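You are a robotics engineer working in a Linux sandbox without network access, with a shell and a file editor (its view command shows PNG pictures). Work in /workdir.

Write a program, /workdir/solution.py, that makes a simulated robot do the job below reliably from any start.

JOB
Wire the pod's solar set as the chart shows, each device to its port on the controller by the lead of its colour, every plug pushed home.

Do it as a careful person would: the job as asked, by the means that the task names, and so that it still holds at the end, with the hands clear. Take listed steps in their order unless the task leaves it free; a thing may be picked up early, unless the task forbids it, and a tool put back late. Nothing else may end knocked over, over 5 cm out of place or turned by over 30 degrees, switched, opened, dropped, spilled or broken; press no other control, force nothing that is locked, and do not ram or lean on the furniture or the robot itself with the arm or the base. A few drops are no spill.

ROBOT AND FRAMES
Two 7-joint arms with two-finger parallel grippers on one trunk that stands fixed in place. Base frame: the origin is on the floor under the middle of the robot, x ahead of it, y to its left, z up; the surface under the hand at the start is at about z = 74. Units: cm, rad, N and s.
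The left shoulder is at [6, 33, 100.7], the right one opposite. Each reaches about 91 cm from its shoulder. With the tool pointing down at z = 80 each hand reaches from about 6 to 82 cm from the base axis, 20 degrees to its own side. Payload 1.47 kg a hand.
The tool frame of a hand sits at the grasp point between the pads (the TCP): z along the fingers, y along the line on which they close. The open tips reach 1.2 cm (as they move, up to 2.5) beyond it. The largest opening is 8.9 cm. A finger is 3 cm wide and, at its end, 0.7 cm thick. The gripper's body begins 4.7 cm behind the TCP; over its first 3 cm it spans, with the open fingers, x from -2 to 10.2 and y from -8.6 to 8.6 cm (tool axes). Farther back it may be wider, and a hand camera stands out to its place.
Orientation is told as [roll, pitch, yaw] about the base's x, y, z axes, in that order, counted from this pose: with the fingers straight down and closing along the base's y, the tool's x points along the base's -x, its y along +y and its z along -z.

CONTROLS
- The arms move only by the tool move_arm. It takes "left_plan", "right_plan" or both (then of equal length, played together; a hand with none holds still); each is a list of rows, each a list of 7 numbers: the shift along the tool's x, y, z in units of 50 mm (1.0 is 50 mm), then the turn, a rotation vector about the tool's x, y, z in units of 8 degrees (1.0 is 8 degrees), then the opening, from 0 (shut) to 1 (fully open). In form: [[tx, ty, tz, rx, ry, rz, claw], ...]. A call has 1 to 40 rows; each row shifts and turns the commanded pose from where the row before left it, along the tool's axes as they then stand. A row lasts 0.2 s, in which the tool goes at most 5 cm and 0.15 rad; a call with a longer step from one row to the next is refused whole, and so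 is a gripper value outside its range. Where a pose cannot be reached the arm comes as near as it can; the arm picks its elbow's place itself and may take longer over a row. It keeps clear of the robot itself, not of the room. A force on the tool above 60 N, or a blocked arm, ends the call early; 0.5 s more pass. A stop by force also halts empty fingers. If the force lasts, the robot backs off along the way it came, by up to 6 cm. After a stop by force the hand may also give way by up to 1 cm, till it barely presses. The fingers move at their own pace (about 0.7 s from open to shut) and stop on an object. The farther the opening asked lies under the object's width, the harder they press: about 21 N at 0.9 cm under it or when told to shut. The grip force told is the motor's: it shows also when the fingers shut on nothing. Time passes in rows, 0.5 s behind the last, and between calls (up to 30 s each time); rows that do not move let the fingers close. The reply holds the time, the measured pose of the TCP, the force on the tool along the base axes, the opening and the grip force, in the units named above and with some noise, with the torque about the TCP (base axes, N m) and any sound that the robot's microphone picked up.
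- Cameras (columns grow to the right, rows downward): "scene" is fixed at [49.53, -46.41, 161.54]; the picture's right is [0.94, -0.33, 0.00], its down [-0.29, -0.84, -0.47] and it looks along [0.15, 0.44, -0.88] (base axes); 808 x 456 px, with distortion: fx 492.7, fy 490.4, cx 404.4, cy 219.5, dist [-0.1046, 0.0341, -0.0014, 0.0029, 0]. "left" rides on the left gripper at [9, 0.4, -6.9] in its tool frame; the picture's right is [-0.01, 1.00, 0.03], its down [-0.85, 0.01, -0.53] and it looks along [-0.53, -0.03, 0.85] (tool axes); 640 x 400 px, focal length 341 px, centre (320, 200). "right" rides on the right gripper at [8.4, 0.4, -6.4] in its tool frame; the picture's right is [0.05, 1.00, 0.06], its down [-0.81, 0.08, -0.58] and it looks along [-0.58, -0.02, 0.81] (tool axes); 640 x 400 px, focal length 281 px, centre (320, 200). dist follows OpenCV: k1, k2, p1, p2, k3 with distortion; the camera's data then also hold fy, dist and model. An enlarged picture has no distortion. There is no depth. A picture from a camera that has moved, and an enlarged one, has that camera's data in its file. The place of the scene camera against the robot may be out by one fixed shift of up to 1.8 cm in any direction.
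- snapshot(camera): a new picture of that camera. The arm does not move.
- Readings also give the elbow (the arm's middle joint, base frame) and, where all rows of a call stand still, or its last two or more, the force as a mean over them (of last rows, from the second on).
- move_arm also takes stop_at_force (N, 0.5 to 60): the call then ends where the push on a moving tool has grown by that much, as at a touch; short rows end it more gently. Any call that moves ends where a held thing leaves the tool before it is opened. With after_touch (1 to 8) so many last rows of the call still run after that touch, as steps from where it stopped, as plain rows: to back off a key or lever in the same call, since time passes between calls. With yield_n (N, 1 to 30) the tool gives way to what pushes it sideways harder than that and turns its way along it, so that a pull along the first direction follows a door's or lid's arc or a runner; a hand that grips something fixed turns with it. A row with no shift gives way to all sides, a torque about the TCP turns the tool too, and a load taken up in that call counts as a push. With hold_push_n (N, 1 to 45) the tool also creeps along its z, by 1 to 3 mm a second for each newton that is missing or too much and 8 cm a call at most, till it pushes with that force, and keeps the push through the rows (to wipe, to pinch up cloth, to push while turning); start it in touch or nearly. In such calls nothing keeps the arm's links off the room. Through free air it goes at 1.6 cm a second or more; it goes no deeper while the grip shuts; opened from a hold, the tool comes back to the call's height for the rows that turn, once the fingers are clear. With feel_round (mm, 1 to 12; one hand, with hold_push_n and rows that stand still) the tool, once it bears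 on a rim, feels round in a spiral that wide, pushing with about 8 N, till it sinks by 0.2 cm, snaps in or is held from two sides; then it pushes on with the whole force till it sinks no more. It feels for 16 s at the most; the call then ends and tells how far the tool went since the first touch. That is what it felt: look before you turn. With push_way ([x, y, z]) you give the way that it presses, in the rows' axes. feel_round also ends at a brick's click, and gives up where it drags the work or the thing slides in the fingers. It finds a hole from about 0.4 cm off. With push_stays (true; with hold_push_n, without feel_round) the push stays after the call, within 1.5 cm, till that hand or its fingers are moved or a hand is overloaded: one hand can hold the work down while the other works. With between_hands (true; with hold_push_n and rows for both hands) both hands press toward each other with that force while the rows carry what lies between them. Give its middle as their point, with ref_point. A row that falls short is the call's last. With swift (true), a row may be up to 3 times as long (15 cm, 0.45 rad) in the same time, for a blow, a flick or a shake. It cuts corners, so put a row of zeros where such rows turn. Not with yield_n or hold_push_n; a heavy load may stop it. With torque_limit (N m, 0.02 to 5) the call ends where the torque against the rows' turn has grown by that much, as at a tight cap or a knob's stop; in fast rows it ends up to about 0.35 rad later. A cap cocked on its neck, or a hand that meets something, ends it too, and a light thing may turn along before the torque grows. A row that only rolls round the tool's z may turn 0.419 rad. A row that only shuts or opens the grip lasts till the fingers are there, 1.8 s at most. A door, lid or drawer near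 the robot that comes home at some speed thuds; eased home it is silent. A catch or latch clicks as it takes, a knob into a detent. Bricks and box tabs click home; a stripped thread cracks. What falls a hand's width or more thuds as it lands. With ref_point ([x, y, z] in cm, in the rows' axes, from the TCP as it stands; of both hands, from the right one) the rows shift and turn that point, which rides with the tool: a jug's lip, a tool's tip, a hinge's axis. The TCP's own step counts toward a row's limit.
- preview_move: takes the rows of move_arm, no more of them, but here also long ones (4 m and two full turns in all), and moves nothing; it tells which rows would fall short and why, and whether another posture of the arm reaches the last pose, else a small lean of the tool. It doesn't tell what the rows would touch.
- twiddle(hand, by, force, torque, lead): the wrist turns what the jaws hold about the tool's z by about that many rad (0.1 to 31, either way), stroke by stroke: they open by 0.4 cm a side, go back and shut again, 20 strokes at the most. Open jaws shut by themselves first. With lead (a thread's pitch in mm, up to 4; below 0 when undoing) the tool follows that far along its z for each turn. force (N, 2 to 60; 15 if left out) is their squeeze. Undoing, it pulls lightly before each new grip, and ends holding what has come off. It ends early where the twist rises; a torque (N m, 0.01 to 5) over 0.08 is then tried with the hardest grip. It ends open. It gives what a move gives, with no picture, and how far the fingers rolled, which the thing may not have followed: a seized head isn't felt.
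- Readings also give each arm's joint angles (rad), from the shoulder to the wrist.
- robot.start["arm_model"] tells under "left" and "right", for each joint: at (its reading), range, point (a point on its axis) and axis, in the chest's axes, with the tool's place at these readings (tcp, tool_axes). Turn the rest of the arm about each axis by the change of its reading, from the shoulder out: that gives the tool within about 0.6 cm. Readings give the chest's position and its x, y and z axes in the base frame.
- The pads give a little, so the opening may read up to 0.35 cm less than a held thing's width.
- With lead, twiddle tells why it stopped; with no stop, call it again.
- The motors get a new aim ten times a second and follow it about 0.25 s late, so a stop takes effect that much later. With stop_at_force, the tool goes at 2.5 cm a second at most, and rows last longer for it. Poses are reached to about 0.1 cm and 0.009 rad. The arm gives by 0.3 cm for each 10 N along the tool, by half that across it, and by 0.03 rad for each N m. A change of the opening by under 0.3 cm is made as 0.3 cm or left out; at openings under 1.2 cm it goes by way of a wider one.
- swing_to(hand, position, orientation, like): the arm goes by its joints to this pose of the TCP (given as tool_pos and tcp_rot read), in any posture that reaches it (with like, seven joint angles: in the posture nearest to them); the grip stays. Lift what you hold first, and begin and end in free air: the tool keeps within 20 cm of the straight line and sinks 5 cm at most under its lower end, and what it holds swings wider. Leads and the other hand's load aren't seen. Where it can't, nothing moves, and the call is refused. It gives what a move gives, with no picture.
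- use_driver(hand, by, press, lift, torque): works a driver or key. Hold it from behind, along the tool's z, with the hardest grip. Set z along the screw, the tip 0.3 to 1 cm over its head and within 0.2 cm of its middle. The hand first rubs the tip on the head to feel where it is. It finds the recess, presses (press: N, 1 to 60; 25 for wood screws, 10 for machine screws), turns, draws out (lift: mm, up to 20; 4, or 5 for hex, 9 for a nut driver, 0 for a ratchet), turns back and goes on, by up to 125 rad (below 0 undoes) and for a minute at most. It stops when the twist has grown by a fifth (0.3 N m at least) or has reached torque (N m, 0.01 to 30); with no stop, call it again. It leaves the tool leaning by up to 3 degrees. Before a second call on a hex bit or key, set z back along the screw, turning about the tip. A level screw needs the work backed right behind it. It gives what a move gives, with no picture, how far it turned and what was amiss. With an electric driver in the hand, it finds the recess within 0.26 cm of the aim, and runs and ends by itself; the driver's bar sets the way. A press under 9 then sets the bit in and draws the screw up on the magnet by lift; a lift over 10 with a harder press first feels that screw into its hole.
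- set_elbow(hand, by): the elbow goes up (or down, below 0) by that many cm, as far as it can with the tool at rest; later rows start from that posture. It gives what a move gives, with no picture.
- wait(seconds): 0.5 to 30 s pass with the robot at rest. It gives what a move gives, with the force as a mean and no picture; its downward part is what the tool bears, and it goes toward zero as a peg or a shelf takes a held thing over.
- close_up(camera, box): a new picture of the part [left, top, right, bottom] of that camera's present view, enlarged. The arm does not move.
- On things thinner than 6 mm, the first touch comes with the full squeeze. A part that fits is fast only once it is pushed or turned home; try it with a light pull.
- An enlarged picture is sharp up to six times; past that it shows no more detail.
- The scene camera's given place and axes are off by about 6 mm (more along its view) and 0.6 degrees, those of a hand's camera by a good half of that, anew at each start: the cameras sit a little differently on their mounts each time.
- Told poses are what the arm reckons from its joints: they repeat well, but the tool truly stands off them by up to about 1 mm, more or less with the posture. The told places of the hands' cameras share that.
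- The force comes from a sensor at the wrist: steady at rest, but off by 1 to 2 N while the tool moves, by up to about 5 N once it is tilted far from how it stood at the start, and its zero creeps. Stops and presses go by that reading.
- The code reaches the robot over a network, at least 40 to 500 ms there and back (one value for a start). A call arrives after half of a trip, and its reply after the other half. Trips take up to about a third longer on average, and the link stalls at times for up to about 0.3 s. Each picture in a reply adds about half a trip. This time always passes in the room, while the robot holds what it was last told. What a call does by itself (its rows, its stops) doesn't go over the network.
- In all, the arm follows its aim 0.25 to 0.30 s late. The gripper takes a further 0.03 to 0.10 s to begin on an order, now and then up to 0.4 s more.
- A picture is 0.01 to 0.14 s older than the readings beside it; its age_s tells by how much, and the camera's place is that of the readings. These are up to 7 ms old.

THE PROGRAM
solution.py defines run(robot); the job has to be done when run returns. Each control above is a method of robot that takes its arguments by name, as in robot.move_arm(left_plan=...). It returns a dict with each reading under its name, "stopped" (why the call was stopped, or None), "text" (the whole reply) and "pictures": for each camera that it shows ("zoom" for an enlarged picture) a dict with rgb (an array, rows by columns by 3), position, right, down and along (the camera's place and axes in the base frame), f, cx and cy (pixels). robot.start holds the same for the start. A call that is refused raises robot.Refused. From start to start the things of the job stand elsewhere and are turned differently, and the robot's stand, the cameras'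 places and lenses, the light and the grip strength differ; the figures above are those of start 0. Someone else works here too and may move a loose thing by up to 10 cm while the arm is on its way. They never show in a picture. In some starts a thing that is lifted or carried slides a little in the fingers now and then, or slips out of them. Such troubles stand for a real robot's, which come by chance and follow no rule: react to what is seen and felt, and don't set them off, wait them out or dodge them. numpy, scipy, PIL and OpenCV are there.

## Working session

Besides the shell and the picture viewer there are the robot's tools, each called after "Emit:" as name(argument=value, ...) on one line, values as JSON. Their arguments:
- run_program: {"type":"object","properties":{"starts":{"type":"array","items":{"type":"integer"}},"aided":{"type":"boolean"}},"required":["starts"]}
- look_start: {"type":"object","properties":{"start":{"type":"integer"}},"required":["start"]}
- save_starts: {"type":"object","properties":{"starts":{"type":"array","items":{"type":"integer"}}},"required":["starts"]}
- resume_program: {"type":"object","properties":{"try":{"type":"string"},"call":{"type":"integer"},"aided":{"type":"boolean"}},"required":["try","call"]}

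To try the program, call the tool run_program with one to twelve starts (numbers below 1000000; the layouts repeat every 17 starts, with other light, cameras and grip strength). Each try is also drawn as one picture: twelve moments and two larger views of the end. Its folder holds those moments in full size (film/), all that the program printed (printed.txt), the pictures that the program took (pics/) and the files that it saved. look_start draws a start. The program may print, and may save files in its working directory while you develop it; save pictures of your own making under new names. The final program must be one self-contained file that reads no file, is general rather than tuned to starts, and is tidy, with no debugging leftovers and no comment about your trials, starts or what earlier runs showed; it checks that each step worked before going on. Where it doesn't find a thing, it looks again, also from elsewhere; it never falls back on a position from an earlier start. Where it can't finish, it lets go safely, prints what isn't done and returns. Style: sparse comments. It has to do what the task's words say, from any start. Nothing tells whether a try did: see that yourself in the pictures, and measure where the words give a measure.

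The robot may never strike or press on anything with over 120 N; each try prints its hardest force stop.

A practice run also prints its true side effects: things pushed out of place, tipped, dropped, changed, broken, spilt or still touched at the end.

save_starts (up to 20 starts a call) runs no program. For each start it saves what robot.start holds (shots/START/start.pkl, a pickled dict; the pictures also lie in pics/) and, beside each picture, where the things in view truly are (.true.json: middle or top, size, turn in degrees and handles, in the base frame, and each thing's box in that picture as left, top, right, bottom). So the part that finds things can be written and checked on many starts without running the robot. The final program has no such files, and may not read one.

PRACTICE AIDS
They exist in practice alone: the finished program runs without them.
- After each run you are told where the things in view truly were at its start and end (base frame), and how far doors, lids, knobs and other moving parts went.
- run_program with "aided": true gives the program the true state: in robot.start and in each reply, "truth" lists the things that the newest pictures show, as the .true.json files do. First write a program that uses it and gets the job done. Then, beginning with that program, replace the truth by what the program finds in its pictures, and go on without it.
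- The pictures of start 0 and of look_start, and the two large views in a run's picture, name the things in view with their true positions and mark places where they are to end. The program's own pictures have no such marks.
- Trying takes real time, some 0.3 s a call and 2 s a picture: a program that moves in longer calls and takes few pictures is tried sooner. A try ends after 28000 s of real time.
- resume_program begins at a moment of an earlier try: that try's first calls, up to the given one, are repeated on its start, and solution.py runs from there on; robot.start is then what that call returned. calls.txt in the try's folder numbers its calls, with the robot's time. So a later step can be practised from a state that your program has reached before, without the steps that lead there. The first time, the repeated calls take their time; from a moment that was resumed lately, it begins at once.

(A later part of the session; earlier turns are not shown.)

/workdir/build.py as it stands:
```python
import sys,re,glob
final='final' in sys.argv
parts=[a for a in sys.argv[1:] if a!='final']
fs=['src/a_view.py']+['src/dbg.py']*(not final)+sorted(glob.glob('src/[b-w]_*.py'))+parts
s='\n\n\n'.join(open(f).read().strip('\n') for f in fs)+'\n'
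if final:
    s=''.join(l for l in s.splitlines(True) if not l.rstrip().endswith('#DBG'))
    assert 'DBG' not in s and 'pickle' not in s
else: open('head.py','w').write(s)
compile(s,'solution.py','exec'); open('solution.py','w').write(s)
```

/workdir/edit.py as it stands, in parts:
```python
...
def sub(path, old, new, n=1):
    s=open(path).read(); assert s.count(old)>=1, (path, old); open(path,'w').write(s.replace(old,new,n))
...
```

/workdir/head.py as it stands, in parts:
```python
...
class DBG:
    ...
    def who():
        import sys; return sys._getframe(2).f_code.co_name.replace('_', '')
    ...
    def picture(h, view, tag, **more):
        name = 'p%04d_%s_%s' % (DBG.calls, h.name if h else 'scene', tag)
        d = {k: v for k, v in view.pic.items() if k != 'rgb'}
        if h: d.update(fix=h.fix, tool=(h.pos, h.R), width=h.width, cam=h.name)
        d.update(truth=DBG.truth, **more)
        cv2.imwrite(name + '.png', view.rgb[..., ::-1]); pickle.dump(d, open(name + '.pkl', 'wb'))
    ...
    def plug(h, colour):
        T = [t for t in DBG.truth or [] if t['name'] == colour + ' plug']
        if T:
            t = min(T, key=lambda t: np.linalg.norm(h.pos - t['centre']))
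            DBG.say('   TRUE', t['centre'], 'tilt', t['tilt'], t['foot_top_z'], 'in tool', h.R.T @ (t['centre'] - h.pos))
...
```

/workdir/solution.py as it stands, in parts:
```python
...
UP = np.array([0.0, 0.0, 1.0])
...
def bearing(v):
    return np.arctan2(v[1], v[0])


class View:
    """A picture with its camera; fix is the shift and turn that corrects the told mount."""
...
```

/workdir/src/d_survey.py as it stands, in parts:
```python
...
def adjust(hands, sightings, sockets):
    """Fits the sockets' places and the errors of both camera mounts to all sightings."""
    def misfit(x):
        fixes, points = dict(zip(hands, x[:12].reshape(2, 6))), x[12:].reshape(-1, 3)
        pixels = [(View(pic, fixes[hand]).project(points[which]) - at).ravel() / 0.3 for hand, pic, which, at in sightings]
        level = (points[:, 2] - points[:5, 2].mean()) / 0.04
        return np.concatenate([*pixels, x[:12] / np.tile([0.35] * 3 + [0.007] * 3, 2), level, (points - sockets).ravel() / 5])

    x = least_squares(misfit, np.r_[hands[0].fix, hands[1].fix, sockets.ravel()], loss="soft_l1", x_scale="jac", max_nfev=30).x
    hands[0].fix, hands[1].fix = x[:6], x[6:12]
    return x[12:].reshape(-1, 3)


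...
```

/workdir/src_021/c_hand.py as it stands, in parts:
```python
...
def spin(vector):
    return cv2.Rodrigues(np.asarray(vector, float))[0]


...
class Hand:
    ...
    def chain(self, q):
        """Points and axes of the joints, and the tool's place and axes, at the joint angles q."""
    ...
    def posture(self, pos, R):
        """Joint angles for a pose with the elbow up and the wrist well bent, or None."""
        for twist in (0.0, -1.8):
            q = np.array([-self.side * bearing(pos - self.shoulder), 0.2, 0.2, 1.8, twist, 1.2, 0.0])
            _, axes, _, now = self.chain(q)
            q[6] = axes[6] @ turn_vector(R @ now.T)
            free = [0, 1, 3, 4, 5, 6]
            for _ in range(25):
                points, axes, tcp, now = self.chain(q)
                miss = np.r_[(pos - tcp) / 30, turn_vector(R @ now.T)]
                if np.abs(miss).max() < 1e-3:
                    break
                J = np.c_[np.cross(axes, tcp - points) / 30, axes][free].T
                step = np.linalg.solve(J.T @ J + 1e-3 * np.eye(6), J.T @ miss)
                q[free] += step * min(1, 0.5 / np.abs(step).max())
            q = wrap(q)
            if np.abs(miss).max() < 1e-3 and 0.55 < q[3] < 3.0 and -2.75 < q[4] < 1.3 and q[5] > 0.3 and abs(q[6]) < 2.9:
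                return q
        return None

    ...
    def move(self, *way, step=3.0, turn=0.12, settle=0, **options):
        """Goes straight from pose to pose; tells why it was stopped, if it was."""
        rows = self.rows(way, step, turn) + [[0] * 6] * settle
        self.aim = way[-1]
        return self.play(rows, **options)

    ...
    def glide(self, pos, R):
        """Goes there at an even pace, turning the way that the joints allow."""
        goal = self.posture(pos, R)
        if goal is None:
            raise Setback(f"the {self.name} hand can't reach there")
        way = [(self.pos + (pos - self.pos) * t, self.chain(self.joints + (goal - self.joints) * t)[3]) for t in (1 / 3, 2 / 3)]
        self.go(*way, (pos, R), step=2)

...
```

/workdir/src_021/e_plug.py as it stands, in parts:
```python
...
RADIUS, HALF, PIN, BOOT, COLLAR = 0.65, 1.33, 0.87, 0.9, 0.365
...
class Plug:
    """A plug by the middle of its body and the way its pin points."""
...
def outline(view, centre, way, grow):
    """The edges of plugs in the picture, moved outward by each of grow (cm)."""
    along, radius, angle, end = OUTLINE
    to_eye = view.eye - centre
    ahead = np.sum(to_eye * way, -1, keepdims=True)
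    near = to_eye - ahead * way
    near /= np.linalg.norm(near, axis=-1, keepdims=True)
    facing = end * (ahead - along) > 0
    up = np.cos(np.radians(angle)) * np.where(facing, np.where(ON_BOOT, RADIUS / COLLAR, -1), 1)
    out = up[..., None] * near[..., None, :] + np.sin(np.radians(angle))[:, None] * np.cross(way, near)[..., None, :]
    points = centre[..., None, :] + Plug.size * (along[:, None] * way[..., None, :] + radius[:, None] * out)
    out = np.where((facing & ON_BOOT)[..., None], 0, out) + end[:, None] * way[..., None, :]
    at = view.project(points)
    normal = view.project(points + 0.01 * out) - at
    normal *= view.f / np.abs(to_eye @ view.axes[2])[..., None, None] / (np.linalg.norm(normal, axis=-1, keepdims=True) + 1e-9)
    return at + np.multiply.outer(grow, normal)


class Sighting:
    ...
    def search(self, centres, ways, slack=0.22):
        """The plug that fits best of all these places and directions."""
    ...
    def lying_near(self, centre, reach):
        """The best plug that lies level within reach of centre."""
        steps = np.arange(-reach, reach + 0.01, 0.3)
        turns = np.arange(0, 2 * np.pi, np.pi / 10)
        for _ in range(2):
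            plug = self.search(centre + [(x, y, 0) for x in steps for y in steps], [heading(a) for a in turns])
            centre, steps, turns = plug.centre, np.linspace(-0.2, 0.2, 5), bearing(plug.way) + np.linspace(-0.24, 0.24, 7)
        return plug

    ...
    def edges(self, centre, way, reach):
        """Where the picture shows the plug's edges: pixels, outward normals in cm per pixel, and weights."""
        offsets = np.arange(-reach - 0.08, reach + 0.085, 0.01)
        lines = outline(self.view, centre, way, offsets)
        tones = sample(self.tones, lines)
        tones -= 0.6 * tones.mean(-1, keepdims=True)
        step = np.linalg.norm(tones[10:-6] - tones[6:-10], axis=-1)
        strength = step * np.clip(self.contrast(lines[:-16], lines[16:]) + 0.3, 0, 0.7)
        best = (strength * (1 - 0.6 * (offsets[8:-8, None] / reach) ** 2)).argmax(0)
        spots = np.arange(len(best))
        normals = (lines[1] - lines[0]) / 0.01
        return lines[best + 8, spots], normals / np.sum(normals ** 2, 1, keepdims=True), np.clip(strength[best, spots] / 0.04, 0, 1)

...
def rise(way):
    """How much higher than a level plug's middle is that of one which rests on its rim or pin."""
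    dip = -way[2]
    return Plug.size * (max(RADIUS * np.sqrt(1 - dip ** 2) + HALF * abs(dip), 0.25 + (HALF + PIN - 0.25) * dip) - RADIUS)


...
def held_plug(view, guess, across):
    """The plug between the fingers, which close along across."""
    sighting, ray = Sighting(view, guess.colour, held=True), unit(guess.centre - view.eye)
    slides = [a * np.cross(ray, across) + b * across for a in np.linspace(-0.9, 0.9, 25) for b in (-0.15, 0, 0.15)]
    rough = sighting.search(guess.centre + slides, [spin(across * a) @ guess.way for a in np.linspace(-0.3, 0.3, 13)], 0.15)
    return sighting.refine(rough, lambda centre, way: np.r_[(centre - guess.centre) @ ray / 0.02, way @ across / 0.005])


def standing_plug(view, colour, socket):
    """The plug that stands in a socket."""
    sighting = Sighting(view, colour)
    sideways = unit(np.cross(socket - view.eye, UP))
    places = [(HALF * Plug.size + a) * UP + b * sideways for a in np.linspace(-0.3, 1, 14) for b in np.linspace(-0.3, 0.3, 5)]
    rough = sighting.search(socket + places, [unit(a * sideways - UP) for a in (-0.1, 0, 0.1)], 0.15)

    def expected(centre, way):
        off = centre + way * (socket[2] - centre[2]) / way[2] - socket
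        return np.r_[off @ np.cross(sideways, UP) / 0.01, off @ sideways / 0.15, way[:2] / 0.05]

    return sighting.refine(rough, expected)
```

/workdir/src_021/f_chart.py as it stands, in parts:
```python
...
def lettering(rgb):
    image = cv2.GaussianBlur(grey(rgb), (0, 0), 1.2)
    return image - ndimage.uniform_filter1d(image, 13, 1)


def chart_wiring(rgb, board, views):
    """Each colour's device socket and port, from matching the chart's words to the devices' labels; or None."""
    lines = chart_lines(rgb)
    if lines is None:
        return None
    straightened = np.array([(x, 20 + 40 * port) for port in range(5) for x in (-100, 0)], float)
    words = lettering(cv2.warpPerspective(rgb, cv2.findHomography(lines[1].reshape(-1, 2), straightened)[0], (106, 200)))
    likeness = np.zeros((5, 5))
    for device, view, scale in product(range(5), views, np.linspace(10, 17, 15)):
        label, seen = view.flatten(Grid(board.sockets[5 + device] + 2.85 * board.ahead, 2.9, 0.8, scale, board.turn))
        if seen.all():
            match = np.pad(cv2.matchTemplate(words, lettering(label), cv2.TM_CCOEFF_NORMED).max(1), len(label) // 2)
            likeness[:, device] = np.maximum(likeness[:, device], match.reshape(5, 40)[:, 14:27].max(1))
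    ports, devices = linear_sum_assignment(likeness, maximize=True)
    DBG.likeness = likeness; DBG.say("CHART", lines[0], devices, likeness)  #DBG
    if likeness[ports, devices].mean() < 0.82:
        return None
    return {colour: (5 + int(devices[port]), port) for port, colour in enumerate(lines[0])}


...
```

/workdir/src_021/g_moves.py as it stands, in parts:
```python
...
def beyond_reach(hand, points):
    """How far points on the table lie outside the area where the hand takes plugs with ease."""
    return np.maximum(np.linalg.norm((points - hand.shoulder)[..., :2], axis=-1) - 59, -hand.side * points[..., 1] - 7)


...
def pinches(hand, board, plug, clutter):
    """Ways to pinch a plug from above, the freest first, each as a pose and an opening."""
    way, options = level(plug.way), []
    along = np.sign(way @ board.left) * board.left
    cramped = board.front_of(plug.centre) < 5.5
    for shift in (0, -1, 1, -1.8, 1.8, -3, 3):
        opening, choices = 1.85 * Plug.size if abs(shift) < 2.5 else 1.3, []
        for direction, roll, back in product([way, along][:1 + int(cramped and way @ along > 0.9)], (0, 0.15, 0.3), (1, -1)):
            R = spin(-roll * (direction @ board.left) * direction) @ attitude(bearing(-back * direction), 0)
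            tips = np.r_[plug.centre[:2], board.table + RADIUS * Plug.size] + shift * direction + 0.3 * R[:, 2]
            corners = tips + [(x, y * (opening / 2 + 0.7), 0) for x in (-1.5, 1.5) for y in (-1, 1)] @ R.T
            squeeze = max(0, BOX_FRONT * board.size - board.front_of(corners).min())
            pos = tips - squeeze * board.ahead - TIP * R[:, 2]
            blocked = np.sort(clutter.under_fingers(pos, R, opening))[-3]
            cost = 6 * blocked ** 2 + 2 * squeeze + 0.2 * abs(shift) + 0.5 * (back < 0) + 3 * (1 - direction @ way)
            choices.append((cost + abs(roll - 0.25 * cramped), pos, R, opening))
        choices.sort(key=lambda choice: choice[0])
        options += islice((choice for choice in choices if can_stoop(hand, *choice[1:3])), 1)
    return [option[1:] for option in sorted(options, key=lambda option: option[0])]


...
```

```bash
cd /workdir && sed -n 881,1310p solution.py
```

```text
        shown = sample(tint(view.rgb, colour), view.project(spots)).sum(1)
        if shown.sum() > 1.5:
            return 1 if shown @ aheads > 0 else -1
    return 0


def sweep(hand, pos, R, stroke):
    """Pushes a cable off the socket with the pin, which is at its mouth at the pose pos."""
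    low = pos + 0.17 * UP
    start = low - 1.8 * unit(stroke)
    hand.go((start + 2 * UP, R), (start, R), (low + stroke, R), (low, R), step=0.6)


def press(hand, R, unloaded, limits):
    """Pushes straight down on a plug, and tells whether it gave way.

    The limits are the greatest loads before it gives way, before it snaps in, and after that."""
    start, snaps = hand.pos, hand.snaps
    # The arm gives forward under the load, so the aim goes back as it goes down.
    down = -UP - 0.35 * level(R[:, 2])
    for _ in range(14):
        sideways = (start - hand.pos) * [1, 1, 0]
        stopped = hand.move((hand.aim[0] + sideways + 0.4 * down, R @ hand.R.T @ hand.aim[1]), step=0.15, settle=2)
        load, sunk = (hand.force - unloaded)[2], start[2] - hand.pos[2]
        if stopped or sunk > 1.3 or load > limits[2 if hand.snaps > snaps else int(sunk > 0.06)]:
            break
    return sunk > 0.06


def unload(hand):
    hand.move((hand.pos, hand.R), step=0.5, settle=2)


def enter(hand, pos, R):
    """Lowers the pin from the socket's mouth and pushes it on; tells whether it found the hole."""
    hand.go((pos + UP, R), (pos + 0.4 * UP, R), step=0.5, settle=3)
    unloaded, snaps = hand.force, hand.snaps
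    hand.go((pos + (pos - hand.pos) * [1, 1, 0] - 0.4 * UP, R), step=0.15, settle=2)
    if pos[2] - hand.pos[2] < 0.015 * (hand.force - unloaded)[2]:
        return False
    hand.go((hand.aim[0] + (hand.force - unloaded) * [0.04, 0.04, 0] - 0.15 * UP, R), settle=2)
    gave_way = press(hand, R, unloaded, (10, 17, 5))
    unload(hand)
    return gave_way or hand.snaps > snaps


def press_on_shoulder(hand, socket, plug, R, snapped):
    """Shuts the fingers round the boot of a standing plug and pushes on its body, rocking it if it jams."""
    pos = plug.along(-HALF) + 0.3 * UP - R @ [-1.5, 0, 1.8]
    hand.opening = OPEN
    hand.go((pos - 4 * level(R[:, 2]), R), (pos, R), step=1.5)
    hand.grip(0)
    unloaded, snaps = hand.force, hand.snaps
    if not snapped:
        hand.move((pos + (socket - plug.along(-HALF)) * [1, 1, 0], R))
    press(hand, R, unloaded, (18, 18, 18) if snapped else (33, 33, 18))
    if not snapped and hand.snaps == snaps:
        hand.move(*[(hand.aim[0] + 0.5 * heading(a), hand.aim[1]) for a in range(7)], hand.aim, step=0.2)
    unload(hand)


def pull_out(hand, plug, R):
    """Draws a plug from its socket, and tells how it lies in the hand's frame."""
    pos = plug.along(HALF + PIN) - R @ PIN_IN_HAND + 0.3 * UP + 0.25 * level(R[:, 2])
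    hand.opening = OPEN + 0.2
    hand.go((pos - 3 * R[:, 2], R), (pos, R), step=1.5)
    hand.grip(0)
    gripped = in_hand(hand, plug)
    hand.go((pos + 2 * UP + 0.5 * level(R[:, 2]), R), (pos + 3.5 * UP, R), step=0.3)
    return gripped


def let_go(hand, pos, R):
    """Leaves the plug in its socket and backs off to where the camera sees it."""
    hand.grip(OPEN + 0.2)
    hand.move((hand.aim[0] - 2 * hand.R[:, 2], hand.aim[1]), stand_off(pos, R), step=1.5)


def withdraw(hand, board):
    """Takes the hand up and away from the board."""
    if hand.pos[2] < board.table + 13:
        reaching_in = hand.angles[1] > 1
        back = max(0, (15 if reaching_in else 7) - board.front_of(hand.pos))
        away = hand.pos - back * (level(hand.R[:, 2]) if reaching_in else board.ahead)
        hand.move((hand.aim[0] + 2 * hand.holding * UP, hand.aim[1]), (np.r_[away[:2], board.table + 13.5], hand.aim[1]))


class Job:
    def __init__(self, robot):
        self.hands = [Hand(robot, name) for name in SIDE]
        self.board, self.wiring, self.home, self.overviews = None, {}, set(), []

    def work(self):
        for hand in self.hands:
            hand.grip(OPEN)
            park(hand)
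        self.board, views = survey(self.hands)
        Plug.size = self.board.size
        self.wiring = read_chart(self.hands, self.board, views)
        spans = {colour: np.ptp(self.board.left_of(self.board.sockets[list(ends)])) for colour, ends in self.wiring.items()}
        for _ in range(3):
            # A short run leaves a big loop that gets in the way, so those come last.
            for colour in sorted(spans, key=lambda colour: spans[colour] if spans[colour] > 20 else 100 - spans[colour]):
                self.wire(colour)
            if self.attempt(self.inspect, range(10)) and len(self.home) == 10:
                return

    def attempt(self, step, *arguments):
        try:
            step(*arguments)
            return True
        except (Setback, ValueError, cv2.error) as setback:
            print("Setback:", setback)
            return False

    def wire(self, colour):
        troubles = 0
        for _ in range(8):
            if self.open_ends(colour):
                troubles = 0 if self.attempt(self.advance, colour, troubles) else troubles + 1

    def advance(self, colour, troubles):
        """Plugs in one end of the lead, or does what has to be done before."""
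        ends = self.open_ends(colour)
        plugs = self.loose_plugs(colour, len(ends))
        if len(plugs) < len(ends):
            self.inspect(self.wiring[colour])
            if self.open_ends(colour) != ends:
                return
        if len(ends) == 1 and (not plugs or troubles > 3):
            self.lay_anew(self.other_end(ends[0]))
        else:
            self.connect(*self.next_end(plugs, ends, troubles), troubles)

    def open_ends(self, colour):
        return [k for k in self.wiring[colour] if k not in self.home]

    def colour_of(self, k):
        return next(colour for colour, ends in self.wiring.items() if k in ends)

    def other_end(self, k):
        return sum(self.wiring[self.colour_of(k)]) - k

    def table_grid(self):
        return Grid(self.board.point(20, 0, RADIUS * Plug.size), 56, 17.5, 4, self.board.turn)

    def loose_plugs(self, colour, wanted):
        """The plugs of that colour on the table, seen from the parked hands and, if need be, from elsewhere."""
        self.clear_hands()
        self.overviews = [hand.look() for hand in self.hands]
        found = self.examine(colour, zip(self.hands, self.overviews), wanted, [])
        for front, out, turn, tilt in ((20, 8, 0, 0.55), (13, 30, 0.3, 0.45), (24, 16, -0.5, 0.25)):
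            for hand in self.hands:
                pose = self.board.point(front, out * hand.side, 30), attitude(turn * hand.side, tilt)
                if sum(plug.score > 0.68 for plug in found) < wanted and hand.posture(*pose) is not None:
                    hand.swing(*pose)
                    found = self.examine(colour, [(hand, hand.look())], wanted, found)
                    park(hand, self.board)
        return [plug for plug in found if plug.score > 0.55][:wanted]

    def examine(self, colour, views, wanted, found):
        hints = [(plug, hand) for hand, view in views for plug in Sighting(view, colour).lying(self.table_grid())]
        for hint, hand in sorted(hints, key=lambda pair: -pair[0].score)[:5]:
            sure = [plug for plug in found if plug.score > 0.68]
            if len(sure) < wanted and hint.score > 0.3 and all(np.linalg.norm(p.centre - hint.centre) > 2.5 for p in sure):
                plug = lying_plug(hand.zoom(hint.centre, 4.5), colour, hint.centre, 3)
                found = distinct(found + [plug]) if plug else found
        return found

    def next_end(self, plugs, ends, troubles):
        """A plug and its socket. The device's end comes first as a rule, since the other then lands mid-table."""
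        if not plugs:
            raise Setback("no loose plug is in sight")

        def trouble_with(plug):
            distance = np.linalg.norm(plug.centre - self.board.sockets[ends[0]])
            cramped = np.interp(self.board.front_of(plug.centre), [4.3, 5.5], [120, 0])
            return distance + cramped + 50 * (not self.hands_for(ends[0], plug))

        plug = sorted(plugs, key=trouble_with)[troubles // 2 % len(plugs)]
        to_device = (not troubles and len(plugs) == 2) or self.hands_for(ends[0], plug)
        return plug, ends[0 if to_device else -1]

    def hands_for(self, k, plug=None):
        """The hands that can serve socket k and take the plug there, the better one first."""
        costs = {}
        for hand in self.hands:
            pose, socket = socket_pose(hand, self.board, k), self.board.sockets[k]
            across = -hand.side * (np.array([(plug.centre if plug else socket)[1], socket[1]]) - self.board.centre[1] / 2)
            if pose and across.max() < 16 and (not plug or can_stoop(hand, *grasp_pose(self.board, plug))):
                costs[hand] = across.sum() + 60 * abs(bearing(pose[1][:, 2]) - self.board.turn)
        if not costs and not plug:
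            raise Setback("a socket is out of reach")
        return sorted(costs, key=costs.get)

    def look_closely(self, hand, plug):
        """Brings the hand over the plug and finds it anew, with what lies round it."""
        colour = plug.colour
        for looks_left in (2, 1, 0):
            pos, R = grasp_pose(self.board, plug)
            for R in (R, attitude(bearing(plug.way), -LEAN), attitude(0, 0)):
                if hand.posture(*hover(pos, R)) is not None:
                    break
            hand.travel(*hover(pos, R), 1)
            near = np.r_[plug.centre[:2], self.board.table + RADIUS * Plug.size]
            view = hand.zoom(near, 4.2)
            expected, plug = plug, lying_plug(view, colour, near, 3)
            if plug and plug.score > 0.55:
                if plug.way @ expected.way > 0.97 or not looks_left:
                    return plug, Clutter(self.board, view, plug)
            else:
                plug = next(iter(Sighting(hand.look(), colour).lying(Grid(near, 12, 12, 4))), None)
                if not plug or plug.score < 0.45:
                    break
        raise Setback("the plug isn't where it was")

    def connect(self, plug, k, troubles):
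        board = self.board
        for tugs in range(4):
            hand = next(iter(self.hands_for(k, plug)), self.hands[int(plug.centre[1] < 0)])
            park(self.hands[hand is self.hands[0]], board)
            plug, clutter = self.look_closely(hand, plug)
            able, (pos, R) = self.hands_for(k, plug), grasp_pose(board, plug)
            crowded = np.sum(clutter.under_fingers(pos + 0.1 * UP, R, OPEN) > 0.08) > 2
            outlying = abs(board.left_of(plug.along(10))) > 46
            if hand in able and not outlying and (tugs > 1 or not crowded) and (tugs or troubles % 3 < 2):
                gripped = grasp(hand, board, plug)
                lifted = pos + 10 * UP - board.ahead * max(0, 13 - board.front_of(pos))
                hand.go((pos + 4 * UP, R), (lifted, R), step=1.5)
                return self.carry(hand, gripped, k, (lifted - 10 * UP, R))
            if hand in able or not able:
                plug = self.tug(hand, plug, clutter, k, troubles)
        raise Setback("the plug won't lie where it can be taken")

    def room(self, plug=None):
        """The table's points, and a function that tells how far points are from all that lies there but plug."""
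        grid = self.table_grid()
        points, (images, seen) = grid.points(), zip(*[view.flatten(grid) for view in self.overviews])
        unlike_table = np.array([np.abs(np.log((image + 20.0) / (cv2.medianBlur(image, 21) + 20.0))) for image in images])
        taken = np.any(seen & (unlike_table.max(3) > 0.3), 0)
        if plug:
            taken &= ~plug.covers(points, 0.7)
        room = (ndimage.distance_transform_edt(~taken & np.any(seen, 0)) / grid.scale).astype(np.float32)
        return points, lambda points: sample(room, grid.cell(points))

    def free_spot(self, hand, plug, way, k):
        """Where the hand can lay the plug, pointing that way, for it to be taken to socket k."""
        board, (points, room), servers = self.board, self.room(plug), self.hands_for(k)
        moved, front = np.linalg.norm(points - plug.centre, axis=2), board.front_of(points)
        cost = 0.07 * moved - 0.03 * (points - plug.centre) @ level(plug.way)
        cost -= np.minimum(np.min([room(points + a * way) for a in (-1.5, 0, 1.5)], 0), 2.6)
        excesses = [8 - front, front - 24, np.abs(board.left_of(points + 10 * way)) - 42, 2.5 - moved, beyond_reach(hand, points)]
        if self.other_end(k) in self.home:
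            excesses.append(np.linalg.norm(points - board.sockets[self.other_end(k)], axis=2) - TRAILING)
        if hand not in servers:
            excesses.append(beyond_reach(servers[0], points) + 5)
        cost += np.clip(excesses, 0, None).sum(0)
        return points[np.unravel_index(cost.argmin(), cost.shape)]

    def landing_spot(self, hand, k):
        """Where the loose end is to lie once the other one is in socket k."""
        board, socket, (points, room) = self.board, self.board.sockets[k], self.room()
        out, next_hand = np.abs(board.left_of(points)), self.hands_for(self.other_end(k))[0]
        cost = 0.3 * np.abs(np.linalg.norm(points - socket, axis=2) - TRAILING) + 0.08 * out
        cost -= np.mean([np.minimum(room(points + a * (points - socket)), 4) for a in (-0.1, 0, 0.1)], 0)
        cost += np.clip([14 - board.front_of(points), out - 25, NEAREST + OVERHANG - points[..., 0],
                         beyond_reach(hand, points), beyond_reach(next_hand, points)], 0, None).sum(0)
        return points[np.unravel_index(cost.argmin(), cost.shape)]

    def tug(self, hand, plug, clutter, k, troubles):
        """Moves a plug that can't be taken as it lies to a free spot."""
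        board = self.board
        options = pinches(hand, board, plug, clutter)[:4]
        if not options:
            raise Setback("the plug is out of reach")
        pos, R, opening = options[troubles % len(options)]
        swivel = np.eye(3)
        if plug.way[0] > 0.35:
            # The wrist can't turn to a plug that points away from the shoulder.
            sideways = np.sign(np.cross(plug.centre - hand.shoulder, plug.way)[2]) * np.pi / 2
            swivel = spin(np.clip(sideways - bearing(plug.way), -1.2, 1.2) * UP)
        way = swivel @ level(plug.way)
        spot = self.free_spot(hand, plug, way, k)
        pinch(hand, board, pos, R, opening)
        end = np.r_[(spot + swivel @ (pos - plug.centre))[:2], hand.pos[2]]
        hand.go((hand.aim[0] + 3 * UP, R), (end + 3 * UP, swivel @ R), step=1.5)
        lay_down(hand, end, swivel @ R)
        return Plug(plug.colour, spot, way)

    def carry(self, hand, gripped, k, resting):
        """Takes a gripped plug to socket k and plugs it in, or else lays it down at the pose resting."""
        board = self.board
        try:
            if self.other_end(k) not in self.home:
                hoist(hand, board, self.landing_spot(hand, k), board.sockets[k])
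            hand.travel(*stage(*socket_pose(hand, board, k)))
            self.plug_in(hand, gripped, k)
        except Setback:
            if hand.holding:
                withdraw(hand, board)
                hand.travel(resting[0] + 10 * UP, resting[1])
                lay_down(hand, *resting)
            raise

    def line_up(self, hand, gripped, k, sweeps):
        """The pose with the pin at the mouth of socket k. A cable there is swept off, on its side (1) or across (-1)."""
        socket = self.board.sockets[k]
        R = upright(gripped, socket_pose(hand, self.board, k)[1])
        mouth = socket - R @ gripped.along(HALF + PIN)
        for way in (*sweeps, 0):
            hand.go((mouth + 2 * UP, R), step=1.5, settle=2)
            guess = Plug(gripped.colour, hand.pos + hand.R @ gripped.centre, hand.R @ gripped.way)
            view = hand.zoom(guess.along(0.6), 2.4)
            plug, hole = held_plug(view, guess, hand.R[:, 1]), find_hole(view, socket, 0.4, 0.5)
            seen = in_hand(hand, plug)
            R, slide = upright(seen, R), np.linalg.norm(plug.centre - guess.centre)
            if plug.score < 0.6 or slide > 0.4 or seen.centre[2] > TIP + 0.04 or (R @ seen.way)[2] > -0.99:
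                raise Setback("the plug sits badly in the fingers")
            mouth = (socket if hole is None else hole) - R @ hand.R.T @ (plug.along(HALF + PIN) - hand.pos)
            way *= cable_side(view, plug, socket, R)
            if not way:
                return mouth, R
            sweep(hand, mouth, R, (2.4 if way > 0 else -3.2) * self.board.ahead)

    def standing(self, hand, k):
        """The plug in socket k, and how far it stands proud."""
        socket, colour = self.board.sockets[k], self.colour_of(k)
        plug = standing_plug(hand.zoom(socket + 1.5 * UP, 3), colour, socket)
        return plug, plug.along(SEAT)[2] - socket[2]

    def plug_in(self, hand, gripped, k):
        for ahead, sweeps in ((0, (1, 1)), (0.2, (-1, 1)), (-0.2, (1,))):
            (mouth, R), snaps = self.line_up(hand, gripped, k, sweeps), hand.snaps
            if enter(hand, mouth + ahead * level(R[:, 2]), R):
                let_go(hand, *socket_pose(hand, self.board, k))
                stuck = self.push_home(hand, k, hand.snaps > snaps)
                if k in self.home:
                    return
                if not stuck:
                    raise Setback("the plug fell over")
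                gripped = pull_out(hand, stuck, socket_pose(hand, self.board, k)[1])
        raise Setback("the plug wouldn't go in")

    def push_home(self, hand, k, snapped):
        """Gives the plug in socket k a firm push and notes whether it is home; returns it if it stays proud."""
        (pos, R), socket, snaps = socket_pose(hand, self.board, k), self.board.sockets[k], hand.snaps
        plug, proud = self.standing(hand, k)
        snapped = snapped or (k in self.home and plug.score > 0.7 and proud < 0.3)
        self.home.discard(k)
        if plug.score > 0.5:
            press_on_shoulder(hand, socket, plug, R, snapped)
            let_go(hand, pos, R)
            plug, proud = self.standing(hand, k)
            snapped = hand.snaps + snapped > snaps
        clear = plug.score > 0.7
        if (proud < 0.3 or not clear) if snapped else (proud < 0.12 and clear):
            self.home.add(k)
        return plug if k not in self.home and plug.score > 0.5 else None

    def face(self, k):
        """Brings a hand before socket k, and returns it."""
        self.clear_hands()
        hand = self.hands_for(k)[0]
        pose = socket_pose(hand, self.board, k)
        hand.travel(*stage(*pose))
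        hand.go(stand_off(*pose))
        return hand

    def replug(self, hand, plug, k):
        board = self.board
        self.home.discard(k)
        gripped = pull_out(hand, plug, socket_pose(hand, board, k)[1])
        resting = Plug(plug.colour, board.point(14, 0.8 * board.left_of(plug.centre), RADIUS), hand.side * board.left)
        self.carry(hand, gripped, k, grasp_pose(board, resting))

    def lay_anew(self, k):
        """Gets a stray end back onto the table by lifting the lead at its other end, which is in socket k."""
        hand = self.face(k)
        plug, _ = self.standing(hand, k)
        self.home.discard(k)
        if plug.score > 0.5:
            self.replug(hand, plug, k)

    def inspect(self, sockets):
        """Looks at these sockets, and sees to those that aren't as they were thought to be."""
        board, doubtful, post = self.board, [], None
        for k in sorted(sockets, key=lambda k: board.left_of(board.sockets[k])):
            left = board.left_of(board.sockets[k])
            hand, out = self.hands[int(left < -2)], 4 if abs(left) < 12 else 24
            if post != (hand, out):
                if not post or post[0] is not hand:
                    self.clear_hands()
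                hand.travel(*lookout(hand, board, out))
                post = hand, out
            plug, proud = self.standing(hand, k)
            if (plug.score < 0.7 or proud > 0.2) if k in self.home else plug.score > 0.5:
                doubtful.append(k)
        for k in doubtful:
            hand = self.face(k)
            stuck = self.push_home(hand, k, False)
            if stuck:
                self.replug(hand, stuck, k)

    def clear_hands(self):
        for hand in self.hands:
            if hand.opening < OPEN:
                hand.grip(OPEN)
            if self.board:
                withdraw(hand, self.board)
            park(hand, self.board)

    def report(self):
        undone = [colour for colour in self.wiring if self.open_ends(colour)] if self.wiring else list(COLOURS)
        print("Not wired: " + ", ".join(undone) if undone else "All five leads are wired.")


def run(robot):
    job = Job(robot)
    try:
        job.attempt(job.work)
    finally:
        job.attempt(job.clear_hands)
        job.report()
```

```bash
cd /workdir && grep -n -B2 -A3 'DBG' src/c_hand.py | head -120; grep -c DBG src/*.py
```

```text
24-    def __init__(self, robot, name):
25-        self.robot, self.name, self.side = robot, name, SIDE[name]
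26:        if "arm_model" not in robot.start: robot.start.update({k: v for k, v in DBG.first().items() if k in ("arm_model", "pictures")})  #DBG
27-        self.model = {key: np.array(value, float) for key, value in robot.start["arm_model"][name].items()}
28-        self.chest = np.array(robot.start["chest position"], float)
29-        self.shoulder = self.chest + self.model["point"][0]
--
45-        if reply["stopped"] or "out of reach" in reply["text"]:
46-            self.aim = (self.pos, self.R)
47:        DBG.reply(self, reply, "swing" * (DBG.who() == "swing"))  #DBG
48-        return reply["stopped"]
49-
50-    @property
--
163-    def look(self):
164-        view = View(self.robot.snapshot(camera=self.name)["pictures"][self.name], self.fix)
165:        DBG.picture(self, view, DBG.who())  #DBG
166-        return view
167-
168-    def view_from(self, pos, R):
--
180-        box = [int(v) for v in (*corner, *(corner + share * view.size))]
181-        view = View(self.robot.close_up(camera=self.name, box=box)["pictures"]["zoom"], self.fix)
182:        DBG.picture(self, view, DBG.who())  #DBG
183-        return view
184-
185-    def facing(self, target, R, distance, above=0.12):
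src/a_view.py:0
src/b_board.py:0
src/c_hand.py:4
src/d_survey.py:1
src/dbg.py:15
src/e_plug.py:0
src/f_chart.py:1
src/g_moves.py:6
src/w_job.py:16
src/x_aided.py:12
src/x_data.py:1
src/x_exp1.py:7
src/x_exp2.py:1
```

```bash
cd /workdir && cp -r src src_pre_tidy && cat > tidy.py <<'EOF'
from edit import sub
c='src/c_hand.py'
sub(c,'''        view = View(self.robot.snapshot(camera=self.name)["pictures"][self.name], self.fix)
        DBG.picture(self, view, DBG.who())  #DBG
        return view
''','''        view = View(self.robot.snapshot(camera=self.name)["pictures"][self.name], self.fix)  #DBG
        DBG.picture(self, view, DBG.who()); return view  #DBG
        return View(self.robot.snapshot(camera=self.name)["pictures"][self.name], self.fix)
''')
sub(c,'''        view = View(self.robot.close_up(camera=self.name, box=box)["pictures"]["zoom"], self.fix)
        DBG.picture(self, view, DBG.who())  #DBG
        return view
''','''        view = View(self.robot.close_up(camera=self.name, box=box)["pictures"]["zoom"], self.fix)  #DBG
        DBG.picture(self, view, DBG.who()); return view  #DBG
        return View(self.robot.close_up(camera=self.name, box=box)["pictures"]["zoom"], self.fix)
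''')
sub(c,'''            if np.abs(miss).max() < 1e-3 and 0.55 < q[3] < 3.0 and -2.75 < q[4] < 1.3 and q[5] > 0.3 and abs(q[6]) < 2.9:
''','''            at_ease = 0.55 < q[3] < 3.0 and -2.75 < q[4] < 1.3 and q[5] > 0.3 and abs(q[6]) < 2.9
            if at_ease and np.abs(miss).max() < 1e-3:
''')
sub(c,'''self.chain(self.joints + (goal - self.joints) * t)[3]) for t in (1 / 3, 2 / 3)]''',
'''self.chain(self.joints + (goal - self.joints) * t)[3])
               for t in (1 / 3, 2 / 3)]''')
d='src/d_survey.py'
sub(d,'''.ravel() / 0.3 for hand, pic, which, at in sightings]''','''.ravel() / 0.3
                  for hand, pic, which, at in sightings]''')
sub(d,'''        return np.concatenate([*pixels, x[:12] / np.tile([0.35] * 3 + [0.007] * 3, 2), level, (points - sockets).ravel() / 5])''',
'''        mounts = x[:12] / np.tile([0.35] * 3 + [0.007] * 3, 2)
        return np.concatenate([*pixels, mounts, level, (points - sockets).ravel() / 5])''')
sub(d,'''    x = least_squares(misfit, np.r_[hands[0].fix, hands[1].fix, sockets.ravel()], loss''',
'''    start = np.r_[hands[0].fix, hands[1].fix, sockets.ravel()]
    x = least_squares(misfit, start, loss''')
e='src/e_plug.py'
sub(e,'''    normal *= view.f / np.abs(to_eye @ view.axes[2])[..., None, None] / (np.linalg.norm(normal, axis=-1, keepdims=True) + 1e-9)''',
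'''    pixels_per_cm = view.f / np.abs(to_eye @ view.axes[2])[..., None, None]
    normal *= pixels_per_cm / (np.linalg.norm(normal, axis=-1, keepdims=True) + 1e-9)''')
sub(e,'''            centre, steps, turns = plug.centre, np.linspace(-0.2, 0.2, 5), bearing(plug.way) + np.linspace(-0.24, 0.24, 7)''',
'''            centre, steps = plug.centre, np.linspace(-0.2, 0.2, 5)
            turns = bearing(plug.way) + np.linspace(-0.24, 0.24, 7)''')
sub(e,'''        return lines[best + 8, spots], normals / np.sum(normals ** 2, 1, keepdims=True), np.clip(strength[best, spots] / 0.04, 0, 1)''',
'''        normals /= np.sum(normals ** 2, 1, keepdims=True)
        return lines[best + 8, spots], normals, np.clip(strength[best, spots] / 0.04, 0, 1)''')
sub(e,'''    return Plug.size * (max(RADIUS * np.sqrt(1 - dip ** 2) + HALF * abs(dip), 0.25 + (HALF + PIN - 0.25) * dip) - RADIUS)''',
'''    on_rim, on_pin = RADIUS * np.sqrt(1 - dip ** 2) + HALF * abs(dip), 0.25 + (HALF + PIN - 0.25) * dip
    return Plug.size * (max(on_rim, on_pin) - RADIUS)''')
sub(e,'''    rough = sighting.search(guess.centre + slides, [spin(across * a) @ guess.way for a in np.linspace(-0.3, 0.3, 13)], 0.15)''',
'''    ways = [spin(across * a) @ guess.way for a in np.linspace(-0.3, 0.3, 13)]
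    rough = sighting.search(guess.centre + slides, ways, 0.15)''')
sub(e,'''+ b * sideways for a in np.linspace(-0.3, 1, 14)''','''+ b * sideways
              for a in np.linspace(-0.3, 1, 14)''')
sub('src/f_chart.py','''    words = lettering(cv2.warpPerspective(rgb, cv2.findHomography(lines[1].reshape(-1, 2), straightened)[0], (106, 200)))''',
'''    straighten, _ = cv2.findHomography(lines[1].reshape(-1, 2), straightened)
    words = lettering(cv2.warpPerspective(rgb, straighten, (106, 200)))''')
g='src/g_moves.py'
sub(g,'''    for shift in (0, -1, 1, -1.8, 1.8, -3, 3):''','''    directions = [way, along] if cramped and way @ along > 0.9 else [way]
    for shift in (0, -1, 1, -1.8, 1.8, -3, 3):''')
sub(g,'''product([way, along][:1 + int(cramped and way @ along > 0.9)], ''','''product(directions, ''')
sub(g,'''        hand.move((hand.aim[0] + 2 * hand.holding * UP, hand.aim[1]), (np.r_[away[:2], board.table + 13.5], hand.aim[1]))''',
'''        pos, R = hand.aim
        hand.move((pos + 2 * hand.holding * UP, R), (np.r_[away[:2], board.table + 13.5], R))''')
w='src/w_job.py'
sub(w,'''[list(ends)])) for colour, ends in self.wiring.items()}
        for _ in range(3):
            # A short run leaves a big loop that gets in the way, so those come last.
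            for colour in sorted(spans, key=lambda colour: spans[colour] if spans[colour] > 20 else 100 - spans[colour]):''',
'''[list(ends)]))
                 for colour, ends in self.wiring.items()}
        # A short run leaves a big loop that gets in the way, so those come last.
        order = sorted(spans, key=lambda colour: spans[colour] if spans[colour] > 20 else 100 - spans[colour])
        for _ in range(3):
            for colour in order:''')
sub(w,'''            if len(sure) < wanted and hint.score > 0.3 and all(np.linalg.norm(p.centre - hint.centre) > 2.5 for p in sure):''',
'''            new = all(np.linalg.norm(plug.centre - hint.centre) > 2.5 for plug in sure)
            if len(sure) < wanted and hint.score > 0.3 and new:''')
sub(w,'''            across = -hand.side * (np.array([(plug.centre if plug else socket)[1], socket[1]]) - self.board.centre[1] / 2)''',
'''            places = np.array([plug.centre if plug else socket, socket])
            across = -hand.side * (places[:, 1] - self.board.centre[1] / 2)''')
sub(w,''' - 42, 2.5 - moved, beyond_reach(hand, points)]''',''' - 42, 2.5 - moved,
                    beyond_reach(hand, points)]''')
sub(w,'''        """The pose with the pin at the mouth of socket k. A cable there is swept off, on its side (1) or across (-1)."""''',
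'''        """The pose with the pin at the mouth of socket k.

        A cable there is swept off, by each of sweeps in turn: to its own side (1) or across (-1)."""''')
EOF
python3 tidy.py && python3 build.py && python3 build.py final && python3 lint.py && cp solution.py /tmp/new.py && (mv src src_t; cp -r src_pre_tidy src; python3 build.py final; cp solution.py /tmp/old.py; rm -r src; mv src_t src; python3 build.py final; diff /tmp/old.py solution.py); grep -n 'open(\|import \|print(' solution.py
```

```text
1322 lines, longest 122
224c224,225
<             if np.abs(miss).max() < 1e-3 and 0.55 < q[3] < 3.0 and -2.75 < q[4] < 1.3 and q[5] > 0.3 and abs(q[6]) < 2.9:
---
>             at_ease = 0.55 < q[3] < 3.0 and -2.75 < q[4] < 1.3 and q[5] > 0.3 and abs(q[6]) < 2.9
>             if at_ease and np.abs(miss).max() < 1e-3:
291c292,293
<         way = [(self.pos + (pos - self.pos) * t, self.chain(self.joints + (goal - self.joints) * t)[3]) for t in (1 / 3, 2 / 3)]
---
>         way = [(self.pos + (pos - self.pos) * t, self.chain(self.joints + (goal - self.joints) * t)[3])
>                for t in (1 / 3, 2 / 3)]
302,303c304
<         view = View(self.robot.snapshot(camera=self.name)["pictures"][self.name], self.fix)
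<         return view
---
>         return View(self.robot.snapshot(camera=self.name)["pictures"][self.name], self.fix)
318,319c319
<         view = View(self.robot.close_up(camera=self.name, box=box)["pictures"]["zoom"], self.fix)
<         return view
---
>         return View(self.robot.close_up(camera=self.name, box=box)["pictures"]["zoom"], self.fix)
341c341,342
<         pixels = [(View(pic, fixes[hand]).project(points[which]) - at).ravel() / 0.3 for hand, pic, which, at in sightings]
---
>         pixels = [(View(pic, fixes[hand]).project(points[which]) - at).ravel() / 0.3
>                   for hand, pic, which, at in sightings]
343c344,345
<         return np.concatenate([*pixels, x[:12] / np.tile([0.35] * 3 + [0.007] * 3, 2), level, (points - sockets).ravel() / 5])
---
>         mounts = x[:12] / np.tile([0.35] * 3 + [0.007] * 3, 2)
>         return np.concatenate([*pixels, mounts, level, (points - sockets).ravel() / 5])
345c347,348
<     x = least_squares(misfit, np.r_[hands[0].fix, hands[1].fix, sockets.ravel()], loss="soft_l1", x_scale="jac", max_nfev=30).x
---
>     start = np.r_[hands[0].fix, hands[1].fix, sockets.ravel()]
>     x = least_squares(misfit, start, loss="soft_l1", x_scale="jac", max_nfev=30).x
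503c506,507
<     normal *= view.f / np.abs(to_eye @ view.axes[2])[..., None, None] / (np.linalg.norm(normal, axis=-1, keepdims=True) + 1e-9)
---
>     pixels_per_cm = view.f / np.abs(to_eye @ view.axes[2])[..., None, None]
>     normal *= pixels_per_cm / (np.linalg.norm(normal, axis=-1, keepdims=True) + 1e-9)
541c545,546
<             centre, steps, turns = plug.centre, np.linspace(-0.2, 0.2, 5), bearing(plug.way) + np.linspace(-0.24, 0.24, 7)
---
>             centre, steps = plug.centre, np.linspace(-0.2, 0.2, 5)
>             turns = bearing(plug.way) + np.linspace(-0.24, 0.24, 7)
562c567,568
<         return lines[best + 8, spots], normals / np.sum(normals ** 2, 1, keepdims=True), np.clip(strength[best, spots] / 0.04, 0, 1)
---
>         normals /= np.sum(normals ** 2, 1, keepdims=True)
>         return lines[best + 8, spots], normals, np.clip(strength[best, spots] / 0.04, 0, 1)
596c602,603
<     return Plug.size * (max(RADIUS * np.sqrt(1 - dip ** 2) + HALF * abs(dip), 0.25 + (HALF + PIN - 0.25) * dip) - RADIUS)
---
>     on_rim, on_pin = RADIUS * np.sqrt(1 - dip ** 2) + HALF * abs(dip), 0.25 + (HALF + PIN - 0.25) * dip
>     return Plug.size * (max(on_rim, on_pin) - RADIUS)
617c624,625
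<     rough = sighting.search(guess.centre + slides, [spin(across * a) @ guess.way for a in np.linspace(-0.3, 0.3, 13)], 0.15)
---
>     ways = [spin(across * a) @ guess.way for a in np.linspace(-0.3, 0.3, 13)]
>     rough = sighting.search(guess.centre + slides, ways, 0.15)
625c633,634
<     places = [(HALF * Plug.size + a) * UP + b * sideways for a in np.linspace(-0.3, 1, 14) for b in np.linspace(-0.3, 0.3, 5)]
---
>     places = [(HALF * Plug.size + a) * UP + b * sideways
>               for a in np.linspace(-0.3, 1, 14) for b in np.linspace(-0.3, 0.3, 5)]
674c683,684
<     words = lettering(cv2.warpPerspective(rgb, cv2.findHomography(lines[1].reshape(-1, 2), straightened)[0], (106, 200)))
---
>     straighten, _ = cv2.findHomography(lines[1].reshape(-1, 2), straightened)
>     words = lettering(cv2.warpPerspective(rgb, straighten, (106, 200)))
831a842
>     directions = [way, along] if cramped and way @ along > 0.9 else [way]
834c845
<         for direction, roll, back in product([way, along][:1 + int(cramped and way @ along > 0.9)], (0, 0.15, 0.3), (1, -1)):
---
>         for direction, roll, back in product(directions, (0, 0.15, 0.3), (1, -1)):
965c976,977
<         hand.move((hand.aim[0] + 2 * hand.holding * UP, hand.aim[1]), (np.r_[away[:2], board.table + 13.5], hand.aim[1]))
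---
>         pos, R = hand.aim
>         hand.move((pos + 2 * hand.holding * UP, R), (np.r_[away[:2], board.table + 13.5], R))
980c992,995
<         spans = {colour: np.ptp(self.board.left_of(self.board.sockets[list(ends)])) for colour, ends in self.wiring.items()}
---
>         spans = {colour: np.ptp(self.board.left_of(self.board.sockets[list(ends)]))
>                  for colour, ends in self.wiring.items()}
>         # A short run leaves a big loop that gets in the way, so those come last.
>         order = sorted(spans, key=lambda colour: spans[colour] if spans[colour] > 20 else 100 - spans[colour])
982,983c997
<             # A short run leaves a big loop that gets in the way, so those come last.
<             for colour in sorted(spans, key=lambda colour: spans[colour] if spans[colour] > 20 else 100 - spans[colour]):
---
>             for colour in order:
1045c1059,1060
<             if len(sure) < wanted and hint.score > 0.3 and all(np.linalg.norm(p.centre - hint.centre) > 2.5 for p in sure):
---
>             new = all(np.linalg.norm(plug.centre - hint.centre) > 2.5 for plug in sure)
>             if len(sure) < wanted and hint.score > 0.3 and new:
1069c1084,1085
<             across = -hand.side * (np.array([(plug.centre if plug else socket)[1], socket[1]]) - self.board.centre[1] / 2)
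---
>             places = np.array([plug.centre if plug else socket, socket])
>             across = -hand.side * (places[:, 1] - self.board.centre[1] / 2)
1132c1148,1149
<         excesses = [8 - front, front - 24, np.abs(board.left_of(points + 10 * way)) - 42, 2.5 - moved, beyond_reach(hand, points)]
---
>         excesses = [8 - front, front - 24, np.abs(board.left_of(points + 10 * way)) - 42, 2.5 - moved,
>                     beyond_reach(hand, points)]
1186c1203,1205
<         """The pose with the pin at the mouth of socket k. A cable there is swept off, on its side (1) or across (-1)."""
---
>         """The pose with the pin at the mouth of socket k.
> 
>         A cable there is swept off, by each of sweeps in turn: to its own side (1) or across (-1)."""
2:from itertools import islice, product
4:import cv2
5:import numpy as np
6:from scipy import ndimage
7:from scipy.optimize import least_squares, linear_sum_assignment
8:from scipy.spatial.transform import Rotation as Rot
1007:            print("Setback:", setback)
1313:        print("Not wired: " + ", ".join(undone) if undone else "All five leads are wired.")
```

```bash
cd /workdir && python3 - <<'EOF'
from edit import sub
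sub('src/w_job.py','''np.array([np.abs(np.log((image + 20.0) / (cv2.medianBlur(image, 21) + 20.0))) for image in images])''','''np.abs([np.log((image + 20.0) / (cv2.medianBlur(image, 21) + 20.0)) for image in images])''')
EOF
python3 build.py final && python3 lint.py && cp -r src src_022 && cp solution.py solution_022.py && md5sum solution.py
```

```text
1322 lines, longest 120
a4d07b2774a3aa6f6655bf7cf1660cf6  solution.py
```

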